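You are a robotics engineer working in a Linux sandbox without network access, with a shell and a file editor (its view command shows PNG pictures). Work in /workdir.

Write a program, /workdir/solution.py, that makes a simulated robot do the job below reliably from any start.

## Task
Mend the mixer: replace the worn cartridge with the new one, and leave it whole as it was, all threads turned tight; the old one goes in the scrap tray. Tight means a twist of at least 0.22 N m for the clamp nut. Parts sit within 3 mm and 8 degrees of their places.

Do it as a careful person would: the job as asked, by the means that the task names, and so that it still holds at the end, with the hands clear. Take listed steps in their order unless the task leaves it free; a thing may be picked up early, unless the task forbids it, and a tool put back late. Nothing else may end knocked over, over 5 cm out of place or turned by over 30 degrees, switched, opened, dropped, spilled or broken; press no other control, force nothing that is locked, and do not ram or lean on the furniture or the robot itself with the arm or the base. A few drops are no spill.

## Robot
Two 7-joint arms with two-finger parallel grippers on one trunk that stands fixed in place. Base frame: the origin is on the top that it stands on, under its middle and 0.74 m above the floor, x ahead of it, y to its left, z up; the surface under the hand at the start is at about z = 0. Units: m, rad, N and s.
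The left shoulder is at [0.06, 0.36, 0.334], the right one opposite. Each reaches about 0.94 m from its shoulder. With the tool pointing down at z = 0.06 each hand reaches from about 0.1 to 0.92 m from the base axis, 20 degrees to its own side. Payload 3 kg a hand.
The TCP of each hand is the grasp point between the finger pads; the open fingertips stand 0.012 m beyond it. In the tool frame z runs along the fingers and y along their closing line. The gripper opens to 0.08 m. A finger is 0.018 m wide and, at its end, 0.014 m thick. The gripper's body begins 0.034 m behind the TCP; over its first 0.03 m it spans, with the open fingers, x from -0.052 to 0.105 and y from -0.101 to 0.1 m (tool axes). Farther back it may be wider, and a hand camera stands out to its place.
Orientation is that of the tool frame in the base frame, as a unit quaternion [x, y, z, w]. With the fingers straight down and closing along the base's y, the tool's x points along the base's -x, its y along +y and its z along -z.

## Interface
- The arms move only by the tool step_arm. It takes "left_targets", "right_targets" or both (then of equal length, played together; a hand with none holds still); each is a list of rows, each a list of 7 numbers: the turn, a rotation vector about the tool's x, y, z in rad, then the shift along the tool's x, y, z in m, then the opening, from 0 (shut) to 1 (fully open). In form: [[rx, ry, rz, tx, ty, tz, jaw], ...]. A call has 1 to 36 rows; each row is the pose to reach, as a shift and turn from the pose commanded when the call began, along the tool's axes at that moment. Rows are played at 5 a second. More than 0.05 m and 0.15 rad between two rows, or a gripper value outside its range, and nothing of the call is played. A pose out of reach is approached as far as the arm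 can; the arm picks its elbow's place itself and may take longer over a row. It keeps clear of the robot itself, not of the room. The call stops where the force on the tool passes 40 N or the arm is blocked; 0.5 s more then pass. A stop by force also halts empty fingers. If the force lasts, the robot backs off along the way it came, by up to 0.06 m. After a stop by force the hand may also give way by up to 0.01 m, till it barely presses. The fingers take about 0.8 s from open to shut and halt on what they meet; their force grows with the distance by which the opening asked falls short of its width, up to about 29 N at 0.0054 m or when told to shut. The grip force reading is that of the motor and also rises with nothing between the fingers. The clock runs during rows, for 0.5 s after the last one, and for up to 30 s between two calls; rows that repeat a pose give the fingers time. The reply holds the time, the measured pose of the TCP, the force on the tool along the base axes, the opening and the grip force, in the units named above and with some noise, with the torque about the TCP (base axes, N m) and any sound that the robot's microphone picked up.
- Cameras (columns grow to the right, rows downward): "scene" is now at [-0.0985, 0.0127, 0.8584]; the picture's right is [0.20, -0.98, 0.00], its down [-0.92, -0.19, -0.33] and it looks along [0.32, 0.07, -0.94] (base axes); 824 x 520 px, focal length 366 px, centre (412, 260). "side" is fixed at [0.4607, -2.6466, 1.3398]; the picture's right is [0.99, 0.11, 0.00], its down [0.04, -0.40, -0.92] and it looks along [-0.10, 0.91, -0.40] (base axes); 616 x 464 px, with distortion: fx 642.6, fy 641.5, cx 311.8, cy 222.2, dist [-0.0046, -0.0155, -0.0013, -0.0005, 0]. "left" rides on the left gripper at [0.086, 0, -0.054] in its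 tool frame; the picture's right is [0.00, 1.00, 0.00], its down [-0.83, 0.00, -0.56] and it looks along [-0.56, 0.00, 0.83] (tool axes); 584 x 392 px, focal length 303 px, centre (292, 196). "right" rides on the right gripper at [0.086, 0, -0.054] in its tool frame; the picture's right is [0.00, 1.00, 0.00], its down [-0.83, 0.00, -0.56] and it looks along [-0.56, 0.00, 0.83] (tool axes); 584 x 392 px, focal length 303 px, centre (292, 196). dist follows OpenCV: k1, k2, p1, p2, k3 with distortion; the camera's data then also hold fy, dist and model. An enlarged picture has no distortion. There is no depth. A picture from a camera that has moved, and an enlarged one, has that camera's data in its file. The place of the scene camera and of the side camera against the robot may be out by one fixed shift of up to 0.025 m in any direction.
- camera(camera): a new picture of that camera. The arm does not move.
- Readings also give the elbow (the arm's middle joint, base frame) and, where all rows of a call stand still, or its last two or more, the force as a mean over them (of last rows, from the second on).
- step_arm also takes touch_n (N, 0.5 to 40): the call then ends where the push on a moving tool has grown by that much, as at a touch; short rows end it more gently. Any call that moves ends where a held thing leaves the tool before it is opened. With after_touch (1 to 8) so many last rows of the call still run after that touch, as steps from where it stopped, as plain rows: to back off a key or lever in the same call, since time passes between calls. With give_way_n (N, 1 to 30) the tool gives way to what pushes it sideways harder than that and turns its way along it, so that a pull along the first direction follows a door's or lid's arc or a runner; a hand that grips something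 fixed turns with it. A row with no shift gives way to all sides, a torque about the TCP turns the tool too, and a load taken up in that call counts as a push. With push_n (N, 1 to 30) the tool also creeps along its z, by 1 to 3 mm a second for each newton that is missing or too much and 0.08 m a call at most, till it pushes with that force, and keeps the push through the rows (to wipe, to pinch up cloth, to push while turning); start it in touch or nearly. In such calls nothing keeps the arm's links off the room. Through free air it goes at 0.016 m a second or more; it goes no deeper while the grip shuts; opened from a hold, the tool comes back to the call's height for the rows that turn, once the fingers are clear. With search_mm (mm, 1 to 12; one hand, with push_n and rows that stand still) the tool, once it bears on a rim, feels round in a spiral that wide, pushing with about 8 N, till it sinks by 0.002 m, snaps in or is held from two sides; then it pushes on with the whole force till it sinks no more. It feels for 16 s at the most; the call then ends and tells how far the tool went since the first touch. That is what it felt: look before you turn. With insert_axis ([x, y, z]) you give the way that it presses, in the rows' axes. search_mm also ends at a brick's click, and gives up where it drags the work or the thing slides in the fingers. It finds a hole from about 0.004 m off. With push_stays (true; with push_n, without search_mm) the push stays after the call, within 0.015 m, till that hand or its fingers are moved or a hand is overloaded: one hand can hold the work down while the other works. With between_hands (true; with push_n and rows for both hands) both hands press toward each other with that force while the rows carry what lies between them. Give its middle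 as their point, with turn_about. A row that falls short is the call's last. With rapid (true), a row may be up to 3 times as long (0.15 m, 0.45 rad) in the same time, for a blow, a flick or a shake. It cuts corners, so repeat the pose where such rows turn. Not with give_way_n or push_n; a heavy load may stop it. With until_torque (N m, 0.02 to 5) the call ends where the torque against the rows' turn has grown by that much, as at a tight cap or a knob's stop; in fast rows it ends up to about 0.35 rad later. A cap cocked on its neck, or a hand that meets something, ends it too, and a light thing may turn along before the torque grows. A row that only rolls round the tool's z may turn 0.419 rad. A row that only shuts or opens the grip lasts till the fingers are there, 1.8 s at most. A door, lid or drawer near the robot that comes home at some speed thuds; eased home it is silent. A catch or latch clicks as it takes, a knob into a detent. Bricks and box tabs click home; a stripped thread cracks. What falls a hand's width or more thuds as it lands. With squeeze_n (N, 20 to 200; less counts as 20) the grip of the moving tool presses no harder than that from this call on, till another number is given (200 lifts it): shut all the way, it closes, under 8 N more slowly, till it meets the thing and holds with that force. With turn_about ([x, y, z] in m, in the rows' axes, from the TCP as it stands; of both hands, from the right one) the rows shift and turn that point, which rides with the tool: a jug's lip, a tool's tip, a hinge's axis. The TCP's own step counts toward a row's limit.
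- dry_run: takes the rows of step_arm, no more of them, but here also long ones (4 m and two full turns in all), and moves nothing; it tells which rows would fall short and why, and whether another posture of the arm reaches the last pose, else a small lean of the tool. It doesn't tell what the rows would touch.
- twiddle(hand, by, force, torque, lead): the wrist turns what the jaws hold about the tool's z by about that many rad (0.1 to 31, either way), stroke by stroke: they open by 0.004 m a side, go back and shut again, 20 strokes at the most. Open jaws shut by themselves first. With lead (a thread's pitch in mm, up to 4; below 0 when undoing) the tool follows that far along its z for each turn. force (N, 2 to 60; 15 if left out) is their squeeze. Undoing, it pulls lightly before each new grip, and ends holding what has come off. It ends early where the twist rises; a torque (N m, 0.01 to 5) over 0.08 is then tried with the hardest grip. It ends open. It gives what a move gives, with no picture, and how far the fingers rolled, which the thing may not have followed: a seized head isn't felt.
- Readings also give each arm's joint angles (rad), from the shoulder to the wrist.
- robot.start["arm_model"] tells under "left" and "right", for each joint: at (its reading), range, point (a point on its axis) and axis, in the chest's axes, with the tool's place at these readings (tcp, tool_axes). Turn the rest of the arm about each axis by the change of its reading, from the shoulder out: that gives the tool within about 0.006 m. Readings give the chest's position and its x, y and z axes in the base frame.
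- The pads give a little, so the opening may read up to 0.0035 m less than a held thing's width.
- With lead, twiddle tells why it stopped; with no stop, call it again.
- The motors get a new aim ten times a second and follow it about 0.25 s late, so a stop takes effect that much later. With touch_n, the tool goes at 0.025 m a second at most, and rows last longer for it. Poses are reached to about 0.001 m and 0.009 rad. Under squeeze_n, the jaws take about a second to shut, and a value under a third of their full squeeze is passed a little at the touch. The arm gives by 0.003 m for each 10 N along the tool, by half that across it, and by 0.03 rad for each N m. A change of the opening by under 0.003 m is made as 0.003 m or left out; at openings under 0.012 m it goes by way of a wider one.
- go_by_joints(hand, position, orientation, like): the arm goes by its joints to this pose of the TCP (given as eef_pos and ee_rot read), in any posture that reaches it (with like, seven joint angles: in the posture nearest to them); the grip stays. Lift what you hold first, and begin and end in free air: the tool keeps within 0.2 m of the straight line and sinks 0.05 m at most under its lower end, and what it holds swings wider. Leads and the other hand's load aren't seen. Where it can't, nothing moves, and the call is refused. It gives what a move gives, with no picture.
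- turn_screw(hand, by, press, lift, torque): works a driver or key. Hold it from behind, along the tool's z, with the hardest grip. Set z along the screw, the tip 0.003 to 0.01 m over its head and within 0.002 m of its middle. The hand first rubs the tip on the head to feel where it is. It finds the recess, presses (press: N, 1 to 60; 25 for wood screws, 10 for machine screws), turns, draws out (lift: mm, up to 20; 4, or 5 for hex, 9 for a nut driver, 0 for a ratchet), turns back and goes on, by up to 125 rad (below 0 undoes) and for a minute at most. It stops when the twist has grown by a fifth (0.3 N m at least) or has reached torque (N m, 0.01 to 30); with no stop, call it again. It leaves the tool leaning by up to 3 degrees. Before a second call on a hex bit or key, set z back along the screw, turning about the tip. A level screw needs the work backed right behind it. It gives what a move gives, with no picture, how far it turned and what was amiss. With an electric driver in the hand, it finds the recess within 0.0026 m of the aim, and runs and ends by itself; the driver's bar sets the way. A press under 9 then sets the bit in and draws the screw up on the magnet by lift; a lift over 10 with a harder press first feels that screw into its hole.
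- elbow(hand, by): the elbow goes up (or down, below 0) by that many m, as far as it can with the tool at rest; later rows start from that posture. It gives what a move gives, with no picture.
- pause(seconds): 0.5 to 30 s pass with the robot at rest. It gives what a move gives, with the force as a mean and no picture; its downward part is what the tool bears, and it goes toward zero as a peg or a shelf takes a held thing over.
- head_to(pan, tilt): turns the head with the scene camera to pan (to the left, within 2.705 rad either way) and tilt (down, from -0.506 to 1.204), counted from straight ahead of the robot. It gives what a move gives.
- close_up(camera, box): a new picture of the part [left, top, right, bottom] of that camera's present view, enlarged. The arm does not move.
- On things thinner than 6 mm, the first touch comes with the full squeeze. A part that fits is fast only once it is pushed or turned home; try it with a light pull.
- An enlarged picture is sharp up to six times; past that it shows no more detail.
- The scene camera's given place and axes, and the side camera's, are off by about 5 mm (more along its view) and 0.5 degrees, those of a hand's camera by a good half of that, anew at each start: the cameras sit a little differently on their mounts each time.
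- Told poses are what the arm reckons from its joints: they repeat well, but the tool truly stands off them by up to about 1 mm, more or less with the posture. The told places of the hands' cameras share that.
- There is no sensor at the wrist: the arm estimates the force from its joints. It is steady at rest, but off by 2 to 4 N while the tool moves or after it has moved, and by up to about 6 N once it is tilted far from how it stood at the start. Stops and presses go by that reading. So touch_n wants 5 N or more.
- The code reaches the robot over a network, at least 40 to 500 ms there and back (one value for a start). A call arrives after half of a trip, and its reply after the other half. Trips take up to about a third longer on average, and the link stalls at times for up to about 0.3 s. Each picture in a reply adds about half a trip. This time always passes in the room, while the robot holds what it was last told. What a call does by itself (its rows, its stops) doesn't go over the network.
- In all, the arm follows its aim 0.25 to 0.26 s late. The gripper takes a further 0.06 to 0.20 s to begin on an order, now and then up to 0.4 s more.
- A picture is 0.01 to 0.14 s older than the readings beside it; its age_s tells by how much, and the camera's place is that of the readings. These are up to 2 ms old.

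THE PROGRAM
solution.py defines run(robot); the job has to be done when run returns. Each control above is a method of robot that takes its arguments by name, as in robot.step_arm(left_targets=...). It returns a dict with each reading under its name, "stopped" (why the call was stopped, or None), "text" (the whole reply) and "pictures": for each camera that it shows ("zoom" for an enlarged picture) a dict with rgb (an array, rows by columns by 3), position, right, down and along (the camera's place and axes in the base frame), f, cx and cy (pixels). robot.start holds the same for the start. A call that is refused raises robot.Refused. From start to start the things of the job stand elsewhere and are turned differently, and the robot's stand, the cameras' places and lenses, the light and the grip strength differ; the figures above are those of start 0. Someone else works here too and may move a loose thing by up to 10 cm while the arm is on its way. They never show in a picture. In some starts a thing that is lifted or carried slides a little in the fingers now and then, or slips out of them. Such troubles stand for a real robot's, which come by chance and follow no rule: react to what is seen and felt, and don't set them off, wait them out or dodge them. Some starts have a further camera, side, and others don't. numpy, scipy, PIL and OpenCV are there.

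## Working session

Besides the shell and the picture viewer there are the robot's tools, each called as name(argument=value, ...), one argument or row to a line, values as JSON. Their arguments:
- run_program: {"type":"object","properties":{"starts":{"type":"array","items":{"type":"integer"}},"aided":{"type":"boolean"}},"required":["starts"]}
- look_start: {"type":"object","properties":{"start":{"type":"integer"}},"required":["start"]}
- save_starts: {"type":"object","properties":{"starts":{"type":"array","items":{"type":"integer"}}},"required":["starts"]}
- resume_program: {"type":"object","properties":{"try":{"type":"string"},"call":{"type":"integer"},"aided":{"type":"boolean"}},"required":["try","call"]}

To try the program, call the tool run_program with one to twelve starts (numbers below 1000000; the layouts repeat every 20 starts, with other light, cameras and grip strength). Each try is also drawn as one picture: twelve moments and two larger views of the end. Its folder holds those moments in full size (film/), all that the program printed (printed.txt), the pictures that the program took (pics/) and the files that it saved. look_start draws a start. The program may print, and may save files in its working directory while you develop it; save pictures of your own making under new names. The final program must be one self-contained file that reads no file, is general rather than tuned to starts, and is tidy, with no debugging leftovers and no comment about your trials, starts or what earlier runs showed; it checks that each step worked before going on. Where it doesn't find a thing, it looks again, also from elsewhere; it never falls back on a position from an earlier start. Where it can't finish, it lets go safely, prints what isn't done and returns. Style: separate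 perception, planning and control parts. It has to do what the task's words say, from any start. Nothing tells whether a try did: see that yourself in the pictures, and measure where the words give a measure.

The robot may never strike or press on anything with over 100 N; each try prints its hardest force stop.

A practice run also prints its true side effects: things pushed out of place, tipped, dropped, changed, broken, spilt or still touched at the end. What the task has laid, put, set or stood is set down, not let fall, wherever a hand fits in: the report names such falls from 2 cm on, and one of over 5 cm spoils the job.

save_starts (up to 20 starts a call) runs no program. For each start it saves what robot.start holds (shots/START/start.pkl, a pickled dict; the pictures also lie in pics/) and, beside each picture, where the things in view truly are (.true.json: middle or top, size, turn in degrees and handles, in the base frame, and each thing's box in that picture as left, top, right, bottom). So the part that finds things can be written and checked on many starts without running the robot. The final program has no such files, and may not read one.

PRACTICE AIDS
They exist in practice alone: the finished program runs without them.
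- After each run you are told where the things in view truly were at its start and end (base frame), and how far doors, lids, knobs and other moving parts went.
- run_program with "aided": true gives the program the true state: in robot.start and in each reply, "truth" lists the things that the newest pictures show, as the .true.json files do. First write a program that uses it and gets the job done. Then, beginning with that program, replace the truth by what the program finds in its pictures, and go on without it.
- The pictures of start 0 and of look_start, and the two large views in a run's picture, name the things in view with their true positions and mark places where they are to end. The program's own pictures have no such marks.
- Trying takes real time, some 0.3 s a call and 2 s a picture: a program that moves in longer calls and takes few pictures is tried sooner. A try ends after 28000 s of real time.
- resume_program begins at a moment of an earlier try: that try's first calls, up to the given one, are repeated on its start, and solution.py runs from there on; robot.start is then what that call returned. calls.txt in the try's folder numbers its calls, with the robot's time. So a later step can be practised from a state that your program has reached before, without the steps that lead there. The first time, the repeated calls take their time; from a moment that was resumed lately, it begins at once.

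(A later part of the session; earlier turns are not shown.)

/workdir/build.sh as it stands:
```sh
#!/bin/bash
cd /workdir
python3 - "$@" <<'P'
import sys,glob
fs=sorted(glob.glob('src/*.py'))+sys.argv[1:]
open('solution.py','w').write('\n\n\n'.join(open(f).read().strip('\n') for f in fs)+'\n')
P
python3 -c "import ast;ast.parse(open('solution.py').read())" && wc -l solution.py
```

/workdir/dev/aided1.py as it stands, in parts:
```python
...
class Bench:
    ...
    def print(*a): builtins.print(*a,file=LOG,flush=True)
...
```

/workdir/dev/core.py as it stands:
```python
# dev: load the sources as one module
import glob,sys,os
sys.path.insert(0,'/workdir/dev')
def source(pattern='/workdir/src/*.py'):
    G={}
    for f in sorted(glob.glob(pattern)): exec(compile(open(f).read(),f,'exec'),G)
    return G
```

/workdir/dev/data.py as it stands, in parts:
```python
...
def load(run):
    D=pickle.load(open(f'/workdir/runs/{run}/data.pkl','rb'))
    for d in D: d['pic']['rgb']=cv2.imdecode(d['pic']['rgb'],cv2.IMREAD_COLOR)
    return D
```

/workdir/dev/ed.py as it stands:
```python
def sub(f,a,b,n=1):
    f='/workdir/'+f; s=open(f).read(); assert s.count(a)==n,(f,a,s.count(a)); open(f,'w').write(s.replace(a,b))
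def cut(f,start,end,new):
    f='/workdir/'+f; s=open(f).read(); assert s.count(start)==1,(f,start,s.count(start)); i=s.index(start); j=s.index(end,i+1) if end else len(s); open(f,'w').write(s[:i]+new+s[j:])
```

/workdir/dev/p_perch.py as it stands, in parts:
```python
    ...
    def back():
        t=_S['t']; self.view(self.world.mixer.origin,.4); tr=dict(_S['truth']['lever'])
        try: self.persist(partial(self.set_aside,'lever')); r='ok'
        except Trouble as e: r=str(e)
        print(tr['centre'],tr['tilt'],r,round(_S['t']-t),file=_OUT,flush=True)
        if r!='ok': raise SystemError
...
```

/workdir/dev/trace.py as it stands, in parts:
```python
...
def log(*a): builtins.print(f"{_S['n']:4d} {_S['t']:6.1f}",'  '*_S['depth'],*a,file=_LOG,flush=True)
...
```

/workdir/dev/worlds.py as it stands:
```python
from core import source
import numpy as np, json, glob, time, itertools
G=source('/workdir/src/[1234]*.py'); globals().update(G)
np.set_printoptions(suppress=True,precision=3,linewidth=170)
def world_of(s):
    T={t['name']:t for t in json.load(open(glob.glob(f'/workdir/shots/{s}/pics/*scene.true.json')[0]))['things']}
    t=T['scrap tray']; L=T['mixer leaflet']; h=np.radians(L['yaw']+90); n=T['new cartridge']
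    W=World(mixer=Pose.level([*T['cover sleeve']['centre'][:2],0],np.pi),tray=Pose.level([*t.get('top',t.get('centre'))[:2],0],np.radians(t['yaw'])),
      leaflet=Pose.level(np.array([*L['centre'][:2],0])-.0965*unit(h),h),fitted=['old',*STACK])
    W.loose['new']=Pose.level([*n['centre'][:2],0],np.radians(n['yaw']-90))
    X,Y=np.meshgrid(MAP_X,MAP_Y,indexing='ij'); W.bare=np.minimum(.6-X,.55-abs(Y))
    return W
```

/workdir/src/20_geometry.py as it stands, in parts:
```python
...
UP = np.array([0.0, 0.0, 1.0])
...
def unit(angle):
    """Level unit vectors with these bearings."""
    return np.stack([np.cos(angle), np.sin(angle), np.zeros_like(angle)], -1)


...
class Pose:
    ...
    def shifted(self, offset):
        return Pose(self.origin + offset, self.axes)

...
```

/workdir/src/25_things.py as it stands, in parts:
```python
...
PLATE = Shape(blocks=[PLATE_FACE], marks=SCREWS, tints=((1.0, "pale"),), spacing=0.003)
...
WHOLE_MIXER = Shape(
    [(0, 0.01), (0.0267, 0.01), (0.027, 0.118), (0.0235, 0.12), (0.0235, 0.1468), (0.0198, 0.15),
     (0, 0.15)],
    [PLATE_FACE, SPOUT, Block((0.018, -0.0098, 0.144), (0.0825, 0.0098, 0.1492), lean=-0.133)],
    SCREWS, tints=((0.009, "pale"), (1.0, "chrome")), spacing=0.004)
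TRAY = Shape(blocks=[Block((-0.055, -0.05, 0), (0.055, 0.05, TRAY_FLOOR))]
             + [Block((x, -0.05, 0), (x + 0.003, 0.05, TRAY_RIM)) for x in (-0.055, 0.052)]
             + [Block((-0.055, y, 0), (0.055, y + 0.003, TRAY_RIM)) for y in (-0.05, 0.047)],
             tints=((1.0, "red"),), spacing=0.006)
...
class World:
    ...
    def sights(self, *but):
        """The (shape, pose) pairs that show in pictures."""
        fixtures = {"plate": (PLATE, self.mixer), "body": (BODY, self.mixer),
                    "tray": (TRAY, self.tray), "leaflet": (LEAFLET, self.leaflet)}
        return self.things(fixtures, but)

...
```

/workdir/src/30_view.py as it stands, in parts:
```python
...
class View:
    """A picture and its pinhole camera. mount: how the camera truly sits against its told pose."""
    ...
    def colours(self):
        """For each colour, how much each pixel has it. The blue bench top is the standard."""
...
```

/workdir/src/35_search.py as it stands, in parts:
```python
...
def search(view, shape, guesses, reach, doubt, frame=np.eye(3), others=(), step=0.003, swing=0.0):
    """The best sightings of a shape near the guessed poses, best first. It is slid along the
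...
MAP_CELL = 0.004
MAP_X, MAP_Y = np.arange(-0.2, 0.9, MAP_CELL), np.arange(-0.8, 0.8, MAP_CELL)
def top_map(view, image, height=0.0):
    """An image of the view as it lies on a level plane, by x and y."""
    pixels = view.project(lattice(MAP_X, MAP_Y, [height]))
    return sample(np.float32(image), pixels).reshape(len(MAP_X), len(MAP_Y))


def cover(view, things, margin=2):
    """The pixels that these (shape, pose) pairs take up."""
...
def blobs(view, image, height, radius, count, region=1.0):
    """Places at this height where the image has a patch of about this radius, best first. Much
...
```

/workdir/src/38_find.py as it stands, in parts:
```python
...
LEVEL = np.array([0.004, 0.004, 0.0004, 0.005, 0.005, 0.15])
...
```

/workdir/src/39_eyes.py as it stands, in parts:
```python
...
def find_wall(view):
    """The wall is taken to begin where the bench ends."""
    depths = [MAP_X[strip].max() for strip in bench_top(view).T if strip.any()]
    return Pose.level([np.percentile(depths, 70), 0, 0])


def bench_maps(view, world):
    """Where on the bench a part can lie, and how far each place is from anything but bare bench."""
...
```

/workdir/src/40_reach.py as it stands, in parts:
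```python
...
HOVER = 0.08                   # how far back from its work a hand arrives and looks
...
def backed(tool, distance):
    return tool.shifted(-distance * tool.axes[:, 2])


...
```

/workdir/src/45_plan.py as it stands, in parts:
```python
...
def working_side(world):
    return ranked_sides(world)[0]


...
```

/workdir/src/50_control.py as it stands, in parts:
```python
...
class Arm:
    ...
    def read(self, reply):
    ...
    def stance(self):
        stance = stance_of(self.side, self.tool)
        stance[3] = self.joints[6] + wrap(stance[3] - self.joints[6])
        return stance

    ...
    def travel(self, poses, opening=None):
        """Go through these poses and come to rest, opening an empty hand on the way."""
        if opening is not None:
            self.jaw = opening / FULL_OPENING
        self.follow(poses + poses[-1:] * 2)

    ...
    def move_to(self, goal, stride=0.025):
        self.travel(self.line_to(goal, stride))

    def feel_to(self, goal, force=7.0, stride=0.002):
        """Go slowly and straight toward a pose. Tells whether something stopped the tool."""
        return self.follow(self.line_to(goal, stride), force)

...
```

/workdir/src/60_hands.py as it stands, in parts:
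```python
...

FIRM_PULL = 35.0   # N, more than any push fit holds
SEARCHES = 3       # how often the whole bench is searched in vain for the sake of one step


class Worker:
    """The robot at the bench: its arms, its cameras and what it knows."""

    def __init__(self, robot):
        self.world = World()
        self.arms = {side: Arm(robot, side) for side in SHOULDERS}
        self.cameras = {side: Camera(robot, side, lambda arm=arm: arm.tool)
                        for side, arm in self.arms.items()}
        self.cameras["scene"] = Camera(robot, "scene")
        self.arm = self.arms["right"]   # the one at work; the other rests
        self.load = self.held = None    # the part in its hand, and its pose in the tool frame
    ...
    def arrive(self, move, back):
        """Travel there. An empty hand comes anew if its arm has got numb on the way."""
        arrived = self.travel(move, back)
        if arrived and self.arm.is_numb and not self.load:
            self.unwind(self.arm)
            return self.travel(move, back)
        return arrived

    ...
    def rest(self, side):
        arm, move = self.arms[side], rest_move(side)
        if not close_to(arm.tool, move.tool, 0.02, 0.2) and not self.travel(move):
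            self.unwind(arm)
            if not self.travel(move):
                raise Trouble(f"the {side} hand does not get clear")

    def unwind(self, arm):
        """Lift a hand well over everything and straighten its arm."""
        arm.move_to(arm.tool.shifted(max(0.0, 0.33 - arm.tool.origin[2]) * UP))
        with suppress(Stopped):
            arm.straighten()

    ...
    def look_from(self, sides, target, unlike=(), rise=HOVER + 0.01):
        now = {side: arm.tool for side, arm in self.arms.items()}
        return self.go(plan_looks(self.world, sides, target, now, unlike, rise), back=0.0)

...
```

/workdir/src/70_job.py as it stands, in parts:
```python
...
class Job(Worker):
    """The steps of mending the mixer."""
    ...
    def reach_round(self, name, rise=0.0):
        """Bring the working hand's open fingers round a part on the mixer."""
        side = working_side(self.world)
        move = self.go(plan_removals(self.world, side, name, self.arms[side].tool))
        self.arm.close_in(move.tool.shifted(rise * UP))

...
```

```bash
cd /workdir && cat src/40_reach.py src/45_plan.py
```

```text
# =============================================================================
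# Planning: reach, clearance and routes
# =============================================================================

REACH = (0.305, 0.76)          # of the wrist from its shoulder, seen from above
TWIST_RANGE = (-2.0, 1.85)     # of the last joint, as far as the elbow stays up
INWARD = 1.6                   # the bearing from a shoulder past which the wrist is behind the mast
HANDEDNESS = {"left": 1, "right": -1}
FULL_OPENING = 0.08
HOVER = 0.08                   # how far back from its work a hand arrives and looks
TRAVEL_HEIGHT = 0.078          # whatever travels stays above all that stands loose on the bench
TOUCHING, ROOMY = 0.0015, 0.02


@dataclass(frozen=True)
class Move:
    """A pose for a hand to work in, and how wide its fingers are as it comes and goes."""
    side: str
    tool: Pose
    opening: float
    shift: np.ndarray = None   # the way that it is then to go, if any

    def is_like(self, other):
        return self.side == other.side and close_to(self.tool, other.tool, 0.03, 0.3)


def close_to(pose, other, distance, angle):
    return (np.linalg.norm(pose.origin - other.origin) < distance
            and np.linalg.norm(turn_between(pose.axes, other.axes)) < angle)


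def tool_axes(yaw, pitch=0.0, roll=0.0):
    """At zero the tool points down and its camera looks along x. Pitch raises the camera."""
    return Rotation.from_euler("ZXY", [yaw, roll, np.pi + pitch]).as_matrix()


def yaw_of(tool):
    return bearing(tool.axes[:, 1]) - np.pi / 2


def backed(tool, distance):
    return tool.shifted(-distance * tool.axes[:, 2])


def stance_of(side, tool):
    """A tool pose as seen from the shoulder: distance, bearing, height, twist, pitch and roll."""
    way, (x_up, y_up, z_up) = tool.origin - SHOULDERS[side], tool.axes[2]
    twist = HANDEDNESS[side] * wrap(yaw_of(tool) - bearing(way))
    return np.array([np.hypot(*way[:2]), bearing(way), way[2], twist, np.arctan2(x_up, -z_up),
                     np.arcsin(np.clip(y_up, -1, 1))])


def tool_at(side, stance):
    distance, azimuth, height, twist, pitch, roll = stance
    return Pose(SHOULDERS[side] + distance * unit(azimuth) + height * UP,
                tool_axes(azimuth + HANDEDNESS[side] * twist, pitch, roll))


def rest_move(side):
    return Move(side, tool_at(side, [0.38, 0.32 * HANDEDNESS[side], 0.38, 0, 0, 0]), FULL_OPENING)


def strain(side, tool):
    """How awkward a pose is for this arm; infinite where it is out of reach."""
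    distance, azimuth, _, twist, _, _ = stance_of(side, backed(tool, HINGE_BACK))
    if not (REACH[0] <= distance <= REACH[1] and TWIST_RANGE[0] <= twist <= TWIST_RANGE[1]
            and -HANDEDNESS[side] * azimuth <= INWARD):
        return np.inf
    return (0.02 * twist ** 2 + 0.1 * ramp(abs(twist), 1.55, 2.0)
            + 0.2 * ramp(distance, REACH[0] + 0.04, REACH[0]) + 0.2 * ramp(distance, 0.66, REACH[1]))


@lru_cache(maxsize=64)
def cloud(shape):
    return np.vstack([shape.points, shape.skin[0]])


@lru_cache(maxsize=64)
def hand_cloud(opening):
    """Points all over the hand, in the tool frame."""
    return np.vstack([cloud(fingers(opening)), cloud(HAND), cloud(WRIST)])


@lru_cache(maxsize=1)
def hand_corners():
    """The points of the hand that can be its lowest."""
    points = hand_cloud(FULL_OPENING)
    return points[ConvexHull(points).vertices]


@lru_cache(maxsize=64)
def corridor(opening):
    """Points that the hand passes on its way in from its hover pose."""
    return np.vstack([hand_cloud(opening), hand_cloud(opening)[::3] - HOVER * UP]
                     + [cloud(HAND)[::2] - back * UP for back in (0.025, 0.05)]
                     + [fingers(opening).points - back * UP for back in (0.012, 0.025, 0.04)])


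def forearm_cloud(side, tool):
    """Points all over the forearm, as it stands with the elbow up."""
    pivot, along = backed(tool, HINGE_BACK).origin, tool.axes[:, 2]
    home = SHOULDERS[side] - pivot
    slope = np.interp(np.hypot(*home[:2]), REACH, (1.1, 0.45))
    to_elbow = np.cos(slope) * unit(bearing(home)) + np.sin(slope) * UP
    level = np.cross(to_elbow, UP)
    hinge = np.cross(along, to_elbow) + 1e-6 * level
    hinge *= np.sign(hinge @ level) / np.linalg.norm(hinge)
    forearm = Pose(pivot + HINGE_OFFSET * np.cross(hinge, along),
                   np.column_stack([to_elbow, hinge, np.cross(to_elbow, hinge)]))
    return forearm.outer(cloud(FOREARM))


def gaps(obstacles, points, enough=ROOMY):
    """The least distance of the points from each obstacle, counted up to enough."""
    least = np.full(len(obstacles), enough)
    for index, (shape, pose) in enumerate(obstacles):
        local = pose.inner(points)
        near = ((local > shape.low - enough) & (local < shape.high + enough)).all(1)
        if near.any():
            least[index] = min(enough, shape.distance(local[near]).min())
    return least


def crowding(obstacles, points):
    """A cost for coming near things; infinite where the points touch one, or the bench."""
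    if points[:, 2].min() < TOUCHING:
        return np.inf
    room = gaps(obstacles, points)
    return np.inf if (room < TOUCHING).any() else 0.4 * np.sum((1 - room / ROOMY) ** 3)


def but_trunk(obstacles):
    return [thing for thing in obstacles if thing[0] not in (MAST, ARM_COLUMN)]


def crowding_of(obstacles, move, hand=corridor):
    """The cost of a move for what the hand and the forearm come near."""
    return (crowding(obstacles, move.tool.outer(hand(move.opening)))
            + crowding(but_trunk(obstacles), forearm_cloud(move.side, move.tool)))


def cheapest_first(offers, surcharge):
    """The options of (cost, option) pairs, in the order of cost plus surcharge. The surcharge is
    only worked out as far as needed; an infinite one rules an option out."""
    waiting = []
    for index, (cost, option) in enumerate(sorted(offers, key=lambda offer: offer[0])):
        while waiting and waiting[0][0] <= cost + 0.03:
            yield heapq.heappop(waiting)[2]
        total = cost + surcharge(option) if cost < np.inf else cost
        if total < np.inf:
            heapq.heappush(waiting, (total, index, option))
    yield from (option for _, _, option in sorted(waiting))


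def stances_along(corners, stride=0.03, swing=0.12):
    """Stances in short steps through these corners, without the first."""
    steps = []
    for start, end in zip(corners, corners[1:]):
        out, round_, up, twist, pitch, roll = np.abs(end - start)
        count = max(np.linalg.norm([out, round_ * max(start[0], end[0]), up]) / stride,
                    np.linalg.norm([round_ + twist, pitch, roll]) / swing)
        steps += list(np.linspace(start, end, int(np.ceil(count)) + 1)[1:])
    return steps


def plan_routes(obstacles, side, start, goal, points):
    """Ways from a stance to a tool pose: up, across as low as the things on the way allow, and
    down. points: the hand and its load, in the tool frame. The robot minds its own trunk."""
    obstacles, end = but_trunk(obstacles), stance_of(side, goal)
    lower, higher = sorted([start[2], end[2]])

    def clouds(stances):
        tools = [tool_at(side, stance) for stance in stances]
        return np.vstack([tool.outer(points) for tool in tools]
                         + [forearm_cloud(side, tool) for tool in tools])

    def raise_clear(track):
        """Lift a level track until the way is free. Gives how far that is over both its ends."""
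        swept = clouds([track[0], *stances_along(track, 0.02, 0.15)])
        for rise in np.arange(max(0.0, TRAVEL_HEIGHT - swept[:, 2].min()), 0.3, 0.012):
            if (gaps(obstacles, swept + rise * UP) >= wanted).all():
                track[:, 2] += rise
                upright = stances_along([start, track[0]]) + stances_along([track[-1], end])
                free = (gaps(obstacles, clouds([end, *upright])) >= np.minimum(wanted, 0.004)).all()
                return max(0.0, track[0, 2] - higher) if free and track[0, 2] < 0.45 else np.inf
        return np.inf

    wanted = np.minimum(*(gaps(obstacles, clouds([stance])) for stance in (start, end))) - 0.002
    turn_first, turn_last = np.r_[start[:3], end[3:]], np.r_[end[:3], start[3:]]
    farther, nearer = ((start + end) / 2 + [out, 0, 0, 0, 0, 0] for out in (0.07, -0.08))
    nearer[0] = max(nearer[0], REACH[0] + 0.01)
    offers = []
    for cost, height in [(0.0, higher)] + [(0.2, lower)] * int(higher > lower + 0.05):
        for rank, between in enumerate(([], [turn_first], [turn_last], [nearer], [farther])):
            track = np.array([start, *between, end])
            track[:, 2] = height
            offers.append((cost + 0.03 * rank, track))
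    for track in cheapest_first(offers, raise_clear):
        yield [tool_at(side, stance) for stance in stances_along([start, *track, end])]
# =============================================================================
# Planning: where to look from, how to take a part, and where to set it down
# =============================================================================

PITCHES = np.radians(np.arange(-36, 73, 4))
LOOK_OFFSETS = np.array([(0, 0, 0), (-0.02, 0, 0.04), (-0.04, 0, 0.09), (-0.1, 0, 0.06), (-0.2, 0, 0.12),
                         (0, 0.05, 0.03), (0, -0.05, 0.03), (0, 0.11, 0.08), (0, -0.11, 0.08)])
SPOT_GRID = lattice(np.arange(0.08, 0.6, 0.02), np.arange(-0.5, 0.5, 0.02), [0.0])


def ranked_sides(world):
    """The hands, first the one that has the mixer best within its reach."""
    return sorted(SHOULDERS, key=lambda side: (
        not 0.36 < np.linalg.norm(world.mixer.origin - SHOULDERS[side]) < 0.66, side == "left"))


def working_side(world):
    return ranked_sides(world)[0]


def finger_room(name):
    """The openings with which to come to a part, the wider one first."""
    return [min(FULL_OPENING, PARTS[name].width + spare) for spare in (0.028, 0.012)]


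def plan_looks(world, sides, target, now, unlike=(), rise=HOVER + 0.01):
    """Poses from which a hand's camera has a clear view of a point. now: the hands' poses.
    unlike: poses whose direction of view is not to be repeated."""
    obstacles, offers = world.obstacles(), []
    for side in sides:
        for yaw in headings(16):
            alike = sum(ramp(abs(wrap(yaw - yaw_of(tool))), 1.4, 0.0) for tool in unlike)
            turning = 0.02 * abs(wrap(yaw - yaw_of(now[side])))
            for offset in LOOK_OFFSETS:
                tool = Pose(target + turn(yaw * UP) @ offset + rise * UP, tool_axes(yaw))
                cost = 0.3 * sides.index(side) + 2 * alike + turning + 3 * np.linalg.norm(offset)
                offers.append((cost + strain(side, tool), Move(side, tool, FULL_OPENING)))
    patch = target + 0.02 * unit(headings(8))
    screens = [thing for thing in obstacles if thing[0] is not STRANGER
               and gaps([thing], target[None])[0] > 0.004]

    def surcharge(move):
        eye = move.tool.outer(HAND_CAMERA)
        hidden = np.any([shape.hides(pose.inner(patch), pose.inner(eye))
                         for shape, pose in screens], 0)
        return 3 * crowding_of(obstacles, move, hand_cloud) + hidden.mean()

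    return cheapest_first(offers, surcharge)


def lean_of(held):
    """How far a held part's axis is turned about the closing line from a straight hold."""
    return float(np.arctan2(-held.axes[0, 2], -held.axes[2, 2]))


def layings(name, held):
    """The pitches at which a held part can be set on a floor so that it comes to rest, as
    (cost, pitch, quarter turns from upright). Gravity does what the hand cannot."""
    part, lean = PARTS[name], lean_of(held)
    pitches = np.append(PITCHES, np.clip(-lean, PITCHES[0], PITCHES[-1]))
    ups = np.stack([np.sin(pitches), 0 * pitches, -np.cos(pitches)])
    room = (hand_corners() @ ups).min(0) - (held.outer(part.shape.points) @ ups).min(0)
    tilts = np.abs(wrap(pitches + lean))
    quarters = np.rint(tilts / (np.pi / 2))
    askew = np.abs(tilts - quarters * np.pi / 2)
    steady = (room > TOUCHING) & (askew < np.where(quarters == 0, part.topple, 0.24))
    costs = quarters * (1 + askew) + askew + 0.15 * np.abs(pitches)
    return sorted(zip(costs[steady], pitches[steady], quarters[steady]))


def straight_holds(name, pose):
    """Tool poses that hold a part along its axis."""
    return [pose @ Pose(PARTS[name].grip * UP, tool_axes(angle)) for angle in headings(36)]


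def slanted_holds(name, pose):
    """Tool poses with the closing line square to a part's axis and about level, as (cost, pose)."""
    level = np.cross(UP, pose.axes[:, 2]) + 1e-3 * pose.axes[:, 1]
    for angle in bearing(level @ pose.axes) + headings(24):
        closing = pose.axes @ unit(angle)
        roll = np.arcsin(np.clip(closing[2], -1, 1))
        for pitch in PITCHES if abs(roll) < 0.3 else ():
            axes = tool_axes(bearing(closing) - np.pi / 2, pitch, roll)
            for rank, height in enumerate(PARTS[name].waists):
                for back in (0.0, 0.004, 0.008):
                    cost = 0.1 + 0.05 * rank + 10 * back + 0.1 * abs(pitch) + 0.5 * abs(roll)
                    yield cost, backed(Pose(pose.outer(height * UP), axes), back)


def is_good_hold(name, held):
    """Whether a part stands along the fingers, and as deep between them as its fitting needs."""
    part = PARTS[name]
    return held.axes[2, 2] < -0.995 and -0.003 < held.origin[2] - part.grip < part.leeway


def plan_fittings(world, side, name, held):
    """Poses of the hand in which the part that it holds is on its seat."""
    if not is_good_hold(name, held):
        return []
    angles = [0.0] if PARTS[name].keyed else headings(36)
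    tools = [world.seat(name).turned(angle * UP) @ held.inverse() for angle in angles]
    return [Move(side, tool, finger_room(name)[0]) for tool in tools if strain(side, tool) < np.inf]


def rank_at_mixer(world, name, moves, now):
    """These moves of a hand at the mixer, the roomiest first."""
    obstacles = world.obstacles(name, "body", *world.fitted)
    offers = [(strain(move.side, move.tool) + 0.02 * abs(wrap(yaw_of(move.tool) - yaw_of(now))), move)
              for move in moves]
    return cheapest_first(offers, partial(crowding_of, obstacles))


def can_close(name, pose, tool, opening):
    """Whether the fingers get to the part's round side without meeting the rest of it."""
    part = [(PARTS[name].shape, pose)]
    return (gaps(part, tool.outer(corridor(opening)))[0] >= TOUCHING
            and gaps(part, tool.outer(cloud(fingers(PARTS[name].width + 0.005))))[0] >= TOUCHING)


def plan_removals(world, side, name, now):
    """Holds on a part that sits on its seat."""
    seat, opening = world.seat(name), finger_room(name)[0]
    tools = [tool for tool in straight_holds(name, seat)
             if name != "lever" or abs(tool.axes[:, 0] @ seat.axes[:, 0]) > 0.98]
    return rank_at_mixer(world, name, [Move(side, tool, opening) for tool in tools], now)


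def plan_grasps(world, name, takers, to_fit=False):
    """Holds on a loose part. Best are those with which one of the takers can fit it or stand it
    upright at once, then those that bring it nearer to that."""
    pose, offers = world.loose[name], []
    holds = [(0.0, tool) for tool in straight_holds(name, pose)] if pose.tilt < 0.6 else []
    for cost, tool in holds + list(slanted_holds(name, pose)):
        if tool.outer(hand_corners())[:, 2].min() < TOUCHING:
            continue
        held, straight = tool.inverse() @ pose, cost == 0.0
        strains = {side: strain(side, tool) for side in SHOULDERS}
        ways = layings(name, held) if min(strains.values()) < np.inf else []
        for side in SHOULDERS if ways else ():
            total = cost + strains[side] + ways[0][0] + (0.6 * (side != takers[0]) if side in takers
                                                         else 1.0)
            if to_fit and straight and side in takers:
                fittings = plan_fittings(world, side, name, held) if PARTS[name].keyed else None
                total += -2.0 if fittings is None else min(
                    [0.0] + [strain(side, fitting.tool) - 2.0 for fitting in fittings])
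            if straight and PARTS[name].keyed:
                total += 0.1 * abs(held.heading)
            offers += [(total + 0.15 * rank, Move(side, tool, opening))
                       for rank, opening in enumerate(finger_room(name))]
    obstacles = world.obstacles(name)

    def surcharge(move):
        closes = can_close(name, pose, move.tool, move.opening)
        return crowding_of(obstacles, move) if closes else np.inf

    return cheapest_first(offers, surcharge)


def cramp(obstacles, points):
    """How hemmed in these points are. Tall things keep a hand off from farther."""
    sway = [0.12 if pose.outer(shape.points)[:, 2].max() > 0.06 else 0.04 for shape, pose in obstacles]
    return np.sum(ramp(gaps(obstacles, points, 0.12), np.array(sway), 0.0) ** 2)


def ways_out(obstacles, points):
    """Level shifts along which these points slide freely to more room, as (cost, shift)."""
    least, before = np.minimum(gaps(obstacles, points), 0.002) - 0.001, cramp(obstacles, points)
    for way in unit(headings(16)):
        for shift in np.outer([0.08, 0.05, 0.025], way):
            swept = np.vstack([points + share * shift for share in (0.1, 0.25, 0.5, 0.75, 1.0)])
            cost = cramp(obstacles, points + shift) - before
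            if cost < -0.05 and (gaps(obstacles, swept) >= least).all():
                yield cost, shift
                break


def plan_drags(world, name):
    """Moves that set the shut fingers on top of a part, to draw it out into the open."""
    part, pose, obstacles, offers = PARTS[name], world.loose[name], world.obstacles(name), []
    points = cloud(part.shape)
    round_ = pose.outer(points[np.hypot(*points.T[:2]) < part.radius + 1e-4])
    top = round_[round_[:, 2] > round_[:, 2].max() - 0.0015]
    stances = [(0.1 * abs(pitch), tool_axes(yaw, pitch)) for yaw in headings(16)
               for pitch in (0.0, -0.25, -0.45, 0.4, 0.8, 1.1)]
    for way_cost, shift in ways_out(obstacles, pose.outer(points[::3]) + 0.002 * UP):
        for share in (0.0, 0.5, 1.0):
            touch = (1 - share) * top.mean(0) + share * top[np.argmax(top @ shift)]
            for cost, axes in stances:
                tips = fingers(0.0).points @ axes.T
                tool = Pose(touch - tips[tips[:, 2] < tips[:, 2].min() + 0.001].mean(0), axes)
                offers += [(way_cost + cost + 0.2 * share + 0.1 * rank
                            + max(strain(side, tool), strain(side, tool.shifted(shift))),
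                            Move(side, tool, 0.0, shift))
                           for rank, side in enumerate(ranked_sides(world))]

    def surcharge(move):
        cost = crowding_of(obstacles, move)
        for share in (0.5, 1.0) if cost < np.inf else ():
            cost += crowding_of(obstacles, replace(move, tool=move.tool.shifted(share * move.shift)))
        return 0.3 * cost

    return cheapest_first(offers, surcharge)


def neighbours(world, name):
    """The loose parts near enough to this one to keep a hand from it, the nearest first."""
    others = [other for other in world.loose if other != name]
    room = gaps([(PARTS[other].shape, world.loose[other]) for other in others],
                world.loose[name].outer(PARTS[name].shape.points), 0.1)
    return [other for gap, other in sorted(zip(room, others)) if gap < 0.1]


def bench_spots(world, name, sides):
    """Roomy places on the bare bench, near the mixer and well within these hands' reach, as
    (cost, place)."""
    things = world.obstacles(name) + [(WHOLE_MIXER, world.mixer)]
    room = np.minimum(*(distance_from(things, SPOT_GRID + height * UP)
                        for height in (0.005, 0.04))) - PARTS[name].radius
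    cells = np.rint((SPOT_GRID[:, :2] - [MAP_X[0], MAP_Y[0]]) / MAP_CELL).astype(int)
    bare = world.bare[cells[:, 0], cells[:, 1]] - PARTS[name].radius
    from_mixer = np.linalg.norm(SPOT_GRID - world.mixer.origin, axis=1)
    costs = (2 * from_mixer + 0.8 * ramp(room, 0.06, 0.01) ** 2 + 0.3 * ramp(bare, 0.03, 0.0)
             + 0.2 * ramp(distance_from(TRUNK, SPOT_GRID), 0.15, 0.05))
    if world.leaflet is not None:
        costs += 0.6 * ramp(world.leaflet.inner(SPOT_GRID)[:, 0], -0.02, 0.08)
    costs[(room < 0.012) | (bare < 0.0) | (from_mixer < 0.11)] = np.inf
    for side in sides:
        distance = np.linalg.norm(SPOT_GRID - SHOULDERS[side], axis=1)
        costs += 0.4 * ramp(distance, 0.37, REACH[0]) + 0.4 * ramp(distance, 0.62, REACH[1])
        costs[(distance < REACH[0] + 0.015) | (distance > REACH[1] - 0.04)] = np.inf
    return [(costs[i], SPOT_GRID[i]) for i in np.argsort(costs)[:60] if costs[i] < np.inf]


def tray_spots(world):
    """Places on the tray's floor, the middle first, as (cost, place)."""
    shifts = lattice([-0.022, 0.0, 0.022], [-0.018, 0.0, 0.018], [TRAY_FLOOR])
    return [(8 * np.hypot(*shift[:2]), world.tray.outer(shift)) for shift in shifts]


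def plan_puts(world, side, name, held, spots, now):
    """Poses of the hand in which the part that it holds touches down on one of these spots."""
    part, offers = PARTS[name], []
    for way_cost, pitch, quarters in layings(name, held)[:10]:
        for yaw in headings(24):
            tool = Pose(np.zeros(3), tool_axes(yaw, pitch))
            pose = tool @ held
            foot = np.r_[pose.outer(part.shape.middle[2] * UP)[:2], part.lowest(pose)]
            cost = way_cost + 0.02 * abs(wrap(yaw - yaw_of(now)))
            if part.keyed and quarters == 0:
                cost += 0.05 * abs(wrap(pose.heading - world.mixer.heading))
            for spot_cost, spot in spots:
                move = Move(side, tool.shifted(spot - foot), finger_room(name)[1])
                # A part left lying is best taken again from either side, with the wrist half turned
                crosswise = 0.3 * abs(np.cos(stance_of(side, move.tool)[3])) * (quarters > 0)
                offers.append((cost + spot_cost + crosswise + strain(side, move.tool), move))
    obstacles = world.obstacles(name)
    load = held.outer(part.shape.points)

    def surcharge(move):
        placed = move.tool.outer(load)
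        placed[:, 2] = np.maximum(placed[:, 2], placed[:, 2].min() + 0.008)
        return (2 * crowding_of(obstacles, replace(move, opening=finger_room(name)[0]))
                + crowding(obstacles, placed))

    return cheapest_first(offers, surcharge)


def tray_takers(world):
    """The hands that can stand a cartridge in the tray, the working hand first. An arm that has to
    fold up tight for it feels the touch poorly, and only counts when there is no other."""
    held = Pose(PARTS["old"].grip * UP, tool_axes(0.0))
    moves = [move for side in ranked_sides(world) for move in islice(
        plan_puts(world, side, "old", held, tray_spots(world), rest_move(side).tool), 1)]
    if not moves:
        raise Unreachable("no hand gets to the scrap tray")
    easy = [move for move in moves if stance_of(move.side, move.tool)[0] > REACH[0] + 0.012]
    return [move.side for move in easy or moves]
```

```bash
cd /workdir/dev && cat > t_tmp.py <<'E'
from worlds import *
import pickle
def blobs_old(view, image, height, radius, count, region=1.0):
    patches = top_map(view, image, height) * np.float32(region)
    size = radius / MAP_CELL
    score = (cv2.GaussianBlur(patches, (0, 0), 0.6 * size) - 0.9 * cv2.GaussianBlur(patches, (0, 0), 1.8 * size))
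    rows, columns = np.nonzero((score == ndimage.maximum_filter(score, int(2 * size))) & (score > 0.04))
    order = np.argsort(-score[rows, columns])[:count]
    return [np.array([MAP_X[rows[i]], MAP_Y[columns[i]], 0.0]) for i in order]
for s in [*range(20),*range(80,100)]:
    st=pickle.load(open(f'/workdir/shots/{s}/start.pkl','rb'))
    v=View(st['pictures']['scene']); W=world_of(s); true=W.loose.pop('new'); W.wall=find_wall(v)
    seen=search(v,WHOLE_MIXER,[W.mixer],.04,LEVEL*[2,2,25,1,1,1],step=.008,swing=.1)[0].pose
    v=View(st['pictures']['scene'],Pose((W.mixer.origin-seen.origin)@v.told.axes,np.eye(3)))
    W.bench,W.bare=bench_maps(v,W)
    known=[t for t in W.sights('new')+W.solids if t[0] not in (TRAY,PLATE)]
    sp=blobs(v,v.colours['blue'],.015,.0175,6,W.bench*top_map(v,~cover(v,known),.015))
    so=blobs_old(v,v.colours['blue']*~cover(v,known),.015,.0175,6,W.bench)
    f=lambda sp:[round(1000*np.linalg.norm(p-true.origin)) for p in sp]
    print(s,f(so),f(sp),end=' | ')
E
python3 t_tmp.py
```

```text
0 [9] [9] | 1 [10] [10] | 2 [] [] | 3 [13] [13] | 4 [] [] | 5 [12] [12] | 6 [9] [9] | 7 [11] [11] | 8 [] [] | 9 [14] [14] | 10 [15] [15] | 11 [13] [13] | 12 [9] [9] | 13 [11] [11] | 14 [11] [11] | 15 [] [] | 16 [15] [15] | 17 [9] [9] | 18 [12] [12] | 19 [13] [13] | 80 [13] [13] | 81 [10] [10] | 82 [13] [13] | 83 [] [] | 84 [] [] | 85 [16] [16] | 86 [9] [9] | 87 [11] [11] | 88 [8] [8] | 89 [11] [11] | 90 [15] [15] | 91 [13] [13] | 92 [12] [12] | 93 [14] [14] | 94 [11] [11] | 95 [] [] | 96 [15] [15] | 97 [9] [9] | 98 [12] [12] | 99 [13] [13] | 
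```

```bash
cd /workdir && for d in runs/*; do if [ -f $d/rec.pkl ] && [ -d $d/pics ]; then echo -n "$(basename $d):$(ls $d/pics | wc -l) "; fi; done; echo; df -h /workdir | tail -1; cat dev/core.py; cat dev/lint.py
```

```text
049_start102:202 049_start103:48 049_start107:108 049_start109:82 049_start115:120 049_start121:84 
/dev/vda        252G  2.1G   80G   3% /
# dev: load the sources as one module
import glob,sys,os
sys.path.insert(0,'/workdir/dev')
def source(pattern='/workdir/src/*.py'):
    G={}
    for f in sorted(glob.glob(pattern)): exec(compile(open(f).read(),f,'exec'),G)
    return G
import ast,collections,builtins,re
src=open('/workdir/solution.py').read(); t=ast.parse(src)
uses=collections.Counter()
for n in ast.walk(t):
    if isinstance(n,ast.Name) and isinstance(n.ctx,ast.Load): uses[n.id]+=1
    if isinstance(n,ast.Attribute) and isinstance(n.ctx,ast.Load): uses[n.attr]+=1
defs=[]
for n in t.body:
    if isinstance(n,(ast.Import,ast.ImportFrom)): defs+=[(a.asname or a.name) for a in n.names]
    if isinstance(n,(ast.FunctionDef,ast.ClassDef)): defs.append(n.name)
    if isinstance(n,ast.ClassDef):
        for m in n.body:
            if isinstance(m,ast.FunctionDef): defs.append(m.name)
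            if isinstance(m,ast.AnnAssign): defs.append(m.target.id)
    if isinstance(n,ast.Assign):
        for x in n.targets: defs+=[y.id for y in ast.walk(x) if isinstance(y,ast.Name)]
print('unused:',[d for d in defs if not uses[d] and not d.startswith('__')])
for f in ast.walk(t):
    if isinstance(f,ast.FunctionDef):
        loads={n.id for n in ast.walk(f) if isinstance(n,ast.Name) and isinstance(n.ctx,ast.Load)}
        st={n.id for n in ast.walk(f) if isinstance(n,ast.Name) and isinstance(n.ctx,ast.Store)}|{a.arg for a in f.args.args}
        u=[x for x in st-loads if x not in('_','self','cls')]
        if u: print(f.name,'unused local',u)
stored={n.attr for n in ast.walk(t) if isinstance(n,ast.Attribute) and isinstance(n.ctx,ast.Store)}
print('attrs never read:',[a for a in stored if not uses[a]])
allst={n.id for n in ast.walk(t) if isinstance(n,ast.Name) and isinstance(n.ctx,ast.Store)}|{a.arg for n in ast.walk(t) if isinstance(n,ast.arguments) for a in n.args+n.kwonlyargs+[x for x in (n.vararg,n.kwarg) if x]}|set(defs)|set(dir(builtins))|{n.name for n in ast.walk(t) if isinstance(n,(ast.FunctionDef,ast.ExceptHandler))}
print('undefined:',{n.id for n in ast.walk(t) if isinstance(n,ast.Name)}-allst)
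print('long lines:',[(i+1,len(l)) for i,l in enumerate(src.split('\n')) if len(l)>106])
print([l for l in src.split('\n') if re.search(r'open\(|truth|start \d|trial|debug|TODO|print\(',l)])
```

```bash
cd /workdir && cat lg; grep -n "unwind" runs/049_start121/log.txt | head -5; n=$(grep -n "fell short" runs/049_start121/log.txt | head -1 | cut -d: -f1); sed -n "$((n-22)),$((n+14))p" runs/049_start121/log.txt | cut -c1-210
```

```text
#!/bin/bash
# lg RUNGLOB [pattern] : filtered log
for d in /workdir/runs/$1; do echo "## $(basename $d)"; if [ -n "$2" ]; then grep -E "$2" $d/log.txt; else cat $d/log.txt; fi | sed 's/  */ /g' | cut -c1-${W:-190} | awk '{k=($4=="dry_run"); if(k&&p){c++}else{if(c)print "   (+"c" dry)"; c=0; print}; p=k}'; done
3:  16   32.8  > unwind
20:  52  109.8      > unwind
23:  59  128.2      > unwind
29:  74  156.2      > unwind
75: 147  285.0      > unwind
 183  341.5    = check_hold lever [-0.3 -0.1 16.2] lean 0.3 o 0.0479 at[240.5 239.3  80. ] tilt 0 ERR[ 0.7 -0.2 -1. ] dh 0.6 (true tilt 0)
 185  345.1  = go right [182.   99.7 172.2] twist,pitch,roll [76. -0. -0.] q 1.05 0.05 0.26
 187  348.3  > recover
 190  351.9  > set_aside lever
 192  355.8    . step_arm   heard: thud [185.2  99.4 240. ] [-0.9, 0.0, 0.8] q 1.06 -0.09 0.24
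 192  355.8    = go right [184.9  99.3 240. ] twist,pitch,roll [30. -0.  0.] q 1.06 -0.09 0.24
 193  355.8    = find_anywhere lever m0.57 [336. 350.  28.] t177 | m0.36 [295. 527.  23.] t90 | m0.33 [173.  90. 123.] t1 TRUE [0.357, 0.378, 0.013] 177
 193  355.8    > inspect lever [354.6 373.6  14.7]
 195  368.6      = go right [319.3 338.2 140.2] twist,pitch,roll [-65.  -0.   0.] q 0.96 0.87 0.36
 196  368.6      = examine lever 1 m0.66 at[339.6 352.8  28.1] tilt 177 ERR~[ 1.1 -1.1  1.6] (true tilt 177)
 199  376.9      = go right [339.  330.7 139.6] twist,pitch,roll [91. -0.  0.] q 1.24 0.84 -0.08
 200  376.9      = examine lever 2 m0.60 at[337.6 353.9  28.4] tilt 177 ERR~[-0.9  0.   1.9] (true tilt 177)
 200  376.9    = inspect m0.60 at[337.6 353.8  28.4] tilt 177 ERR~[-0.9 -0.1  1.9] (true tilt 177)
 200  376.9  > pick_up lever
 201  376.9    . dry_run   (row 4: the arm would meet the other arm; short by 0.04 m and 0.0 rad; another posture of the arm reaches the 
 202  376.9    . dry_run   (row 3: the arm would meet the other arm; short by 0.013 m and 0.0 rad; another posture of the arm reaches the
 203  376.9    . dry_run   (row 4: the arm would meet the other arm; short by 0.013 m and 0.0 rad; another posture of the arm reaches the
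 204  376.9    . dry_run   (row 4: the arm would meet the other arm; short by 0.047 m and 0.0 rad; another posture of the arm reaches the
 205  376.9    . dry_run   (row 3: the arm would meet the other arm; short by 0.019 m and 0.0 rad; another posture of the arm reaches the
 206  376.9    . dry_run   (row 4: the arm would meet the other arm; short by 0.019 m and 0.0 rad; another posture of the arm reaches the
 206  376.9    > unwind
 207  386.5      . step_arm   right hand out of reach, approached as far as the arm can: row 6 (row 6: the arm would meet the other arm; short by 0.022 m and 0.0 rad) [339.6 329.7 260.7] [-1.0, 0.1, -0.6] q 1.2
 207  386.5      !! unwind the right arm fell short
 207  386.5  > recover
 208  387.4  > pick_up lever
 209  387.4    . dry_run   (row 1: the arm would meet the other arm; short by 0.03 m and 0.0 rad; another posture of the arm reaches the 
 210  387.4    . dry_run   (row 1: the arm would meet the other arm; short by 0.03 m and 0.0 rad; another posture of the arm reaches the 
 211  387.4    . dry_run   (row 1: the arm would meet the other arm; short by 0.03 m and 0.0 rad; another posture of the arm reaches the 
 212  387.4    . dry_run   (row 1: the arm would meet the other arm; short by 0.024 m and 0.0 rad; another posture of the arm reaches the
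 213  387.4    . dry_run   (row 1: the arm would meet the other arm; short by 0.024 m and 0.0 rad; another posture of the arm reaches the
 214  387.4    . dry_run   (row 1: the arm would meet the other arm; short by 0.024 m and 0.0 rad; another posture of the arm reaches the
 214  387.4    > unwind
 215  393.5      . step_arm   right hand out of reach, approached as far as the arm can: row 1 (row 1: the arm would meet the other arm; short by 0.023 m and 0.0 rad) [339.6 329.8 260.4] [-1.0, 0.3, -0.4] q 1.2
 215  393.5      !! unwind the right arm fell short
 215  393.5  > recover
 217  394.4  . dry_run   (row 1: the arm would meet the other arm; short by 0.03 m and 0.0 rad; another posture of the arm reaches the 
 218  394.4  . dry_run   (row 1: the arm would meet the other arm; short by 0.03 m and 0.0 rad; another posture of the arm reaches the 
```

```bash
cd /workdir/dev && cat > t_tmp.py <<'E'
from ed import *
sub('src/60_hands.py','''        """Lift a hand well over everything and straighten its arm."""
        arm.move_to(arm.tool.shifted(max(0.0, 0.33 - arm.tool.origin[2]) * UP))
        with suppress(Stopped):
''','''        """Lift a hand well over everything and straighten its arm. Under the other arm it only gets
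        part of the way up before it has to draw back."""
        try:
            arm.rise_to(ABOVE_ALL)
        except Stopped:
            if arm.tool.origin[2] < ABOVE_MIXER:
                raise
            arm.draw_back()
            arm.rise_to(ABOVE_ALL)
        with suppress(Stopped):
''')
sub('src/60_hands.py','''        """Travel there. An empty hand comes anew if its arm has got numb on the way."""
        arrived = self.travel(move, back)
        if arrived and self.arm.is_numb and not self.load:
''','''        """Travel there. A hand comes anew from above if it finds no way from far out, or if it is
        empty and its arm has got numb on the way."""
        arrived = self.travel(move, back)
        if (self.arm.is_numb and not self.load) if arrived else self.arm.stance[0] > FAR_OUT:
''')
sub('src/60_hands.py','''SEARCHES = 3       # how''','''FAR_OUT = 0.62     # from a shoulder, where a hand may be under the other arm
ABOVE_MIXER, ABOVE_ALL = 0.2, 0.33   # heights at which a hand and its load pass over these
SEARCHES = 3       # how''')
sub('src/50_control.py','''    def feel_to(self, goal,''','''    def rise_to(self, height):
        self.move_to(self.tool.shifted(max(0.0, height - self.tool.origin[2]) * UP))

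    def draw_back(self):
        """Come level toward the shoulder, into the middle of the arm's reach."""
        distance, azimuth = self.stance[:2]
        self.move_to(self.tool.shifted(min(0.0, 0.5 - distance) * unit(azimuth)))

    def feel_to(self, goal,''')
E
python3 t_tmp.py; cd ..; python3 - <<'E'
import re
p='/workdir/src/60_hands.py'; s=open(p).read()
a=s.index('FIRM_PULL = '); b=s.index('\n\nclass Worker')
s=s[:a]+'''FIRM_PULL = 35.0    # N, more than any push fit holds
FAR_OUT = 0.62      # from its shoulder, where a hand may be under the other arm
ABOVE_MIXER = 0.2   # the height at which a hand and its load pass over the mixer
ABOVE_ALL = 0.33    # and over everything
SEARCHES = 3        # how often the whole bench is searched in vain for the sake of one step
'''+s[b:]
open(p,'w').write(s)
E
cat > dev/p_under.py <<'E'
TRIES=2
def _steps(self):
    yield 'b',self.get_bearings
    def out(p):
        side=working_side(self.world); other='left' if side=='right' else 'right'
        t=np.array([p[0],p[1]*(1 if side=='right' else -1),.014]); tools=[]
        for k in range(2):
            try: tools.append(self.look_from([side],t,tools,HOVER+.015).tool)
            except Unreachable: log('unreachable',t); return
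        if p[2]: self.rest(side)
        else: self.reach_round('lever'); self.arm.move_to(backed(self.arm.tool,HOVER))
    for p in ((.354,.374,1),(.354,.374,0),(.28,.38,1),(.42,.32,1),(.22,.33,0)): yield 'u',partial(out,p)
Job.steps=_steps
E
./build.sh dev/trace.py dev/p_under.py
```

```text
2541 solution.py
```

run_program(
  starts=[121,103],
  aided=true,
)

```text
start 121: the program ran to its end; ended at 238 s after 130 calls; force stops 0; side effects: none; picture: runs/050_start121/film.png
truly, at the start (base frame, m): new cartridge middle [0.174, -0.03, 0.036], turned -22.0 degrees; cover sleeve middle [0.182, 0.1, 0.104], turned -90.0 degrees; mixer lever middle [0.152, 0.1, 0.139], turned -90.0 degrees; scrap tray top [0.101, -0.131, 0.004], turned -89.0 degrees; mixer leaflet middle [0.406, 0.104, 0.133], turned -101.0 degrees
truly, at the end (base frame, m): new cartridge middle [0.174, -0.03, 0.036], turned -22.0 degrees; cover sleeve middle [0.182, 0.1, 0.104], turned -90.0 degrees; mixer lever middle [0.152, 0.1, 0.139], turned -90.0 degrees; scrap tray top [0.101, -0.131, 0.004], turned -89.0 degrees; mixer leaflet middle [0.406, 0.104, 0.133], turned -101.0 degrees; scrap tray middle [0.101, -0.131, 0.014], turned -89.0 degrees
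The mixer is whole again, and the worn cartridge is in the scrap tray.
cpu 41 calls 130

start 103: the program ran to its end; ended at 205 s after 104 calls; force stops 0; side effects: none; picture: runs/050_start103/film.png
truly, at the start (base frame, m): new cartridge middle [0.276, 0.172, 0.036], turned -100.0 degrees; cover sleeve middle [0.232, 0.05, 0.104], turned -90.0 degrees; mixer lever middle [0.202, 0.05, 0.139], turned -90.0 degrees; scrap tray top [0.336, -0.133, 0.004], turned -75.0 degrees; mixer leaflet middle [0.574, 0.127, 0.133], turned -84.0 degrees
truly, at the end (base frame, m): new cartridge middle [0.276, 0.172, 0.036], turned -100.0 degrees; cover sleeve middle [0.232, 0.05, 0.104], turned -90.0 degrees; mixer lever middle [0.202, 0.05, 0.139], turned -90.0 degrees; scrap tray top [0.336, -0.133, 0.004], turned -75.0 degrees; scrap tray middle [0.336, -0.133, 0.014], turned -75.0 degrees; mixer leaflet middle [0.574, 0.127, 0.133], turned -84.0 degrees
The mixer is whole again, and the worn cartridge is in the scrap tray.
cpu 14 calls 104
```

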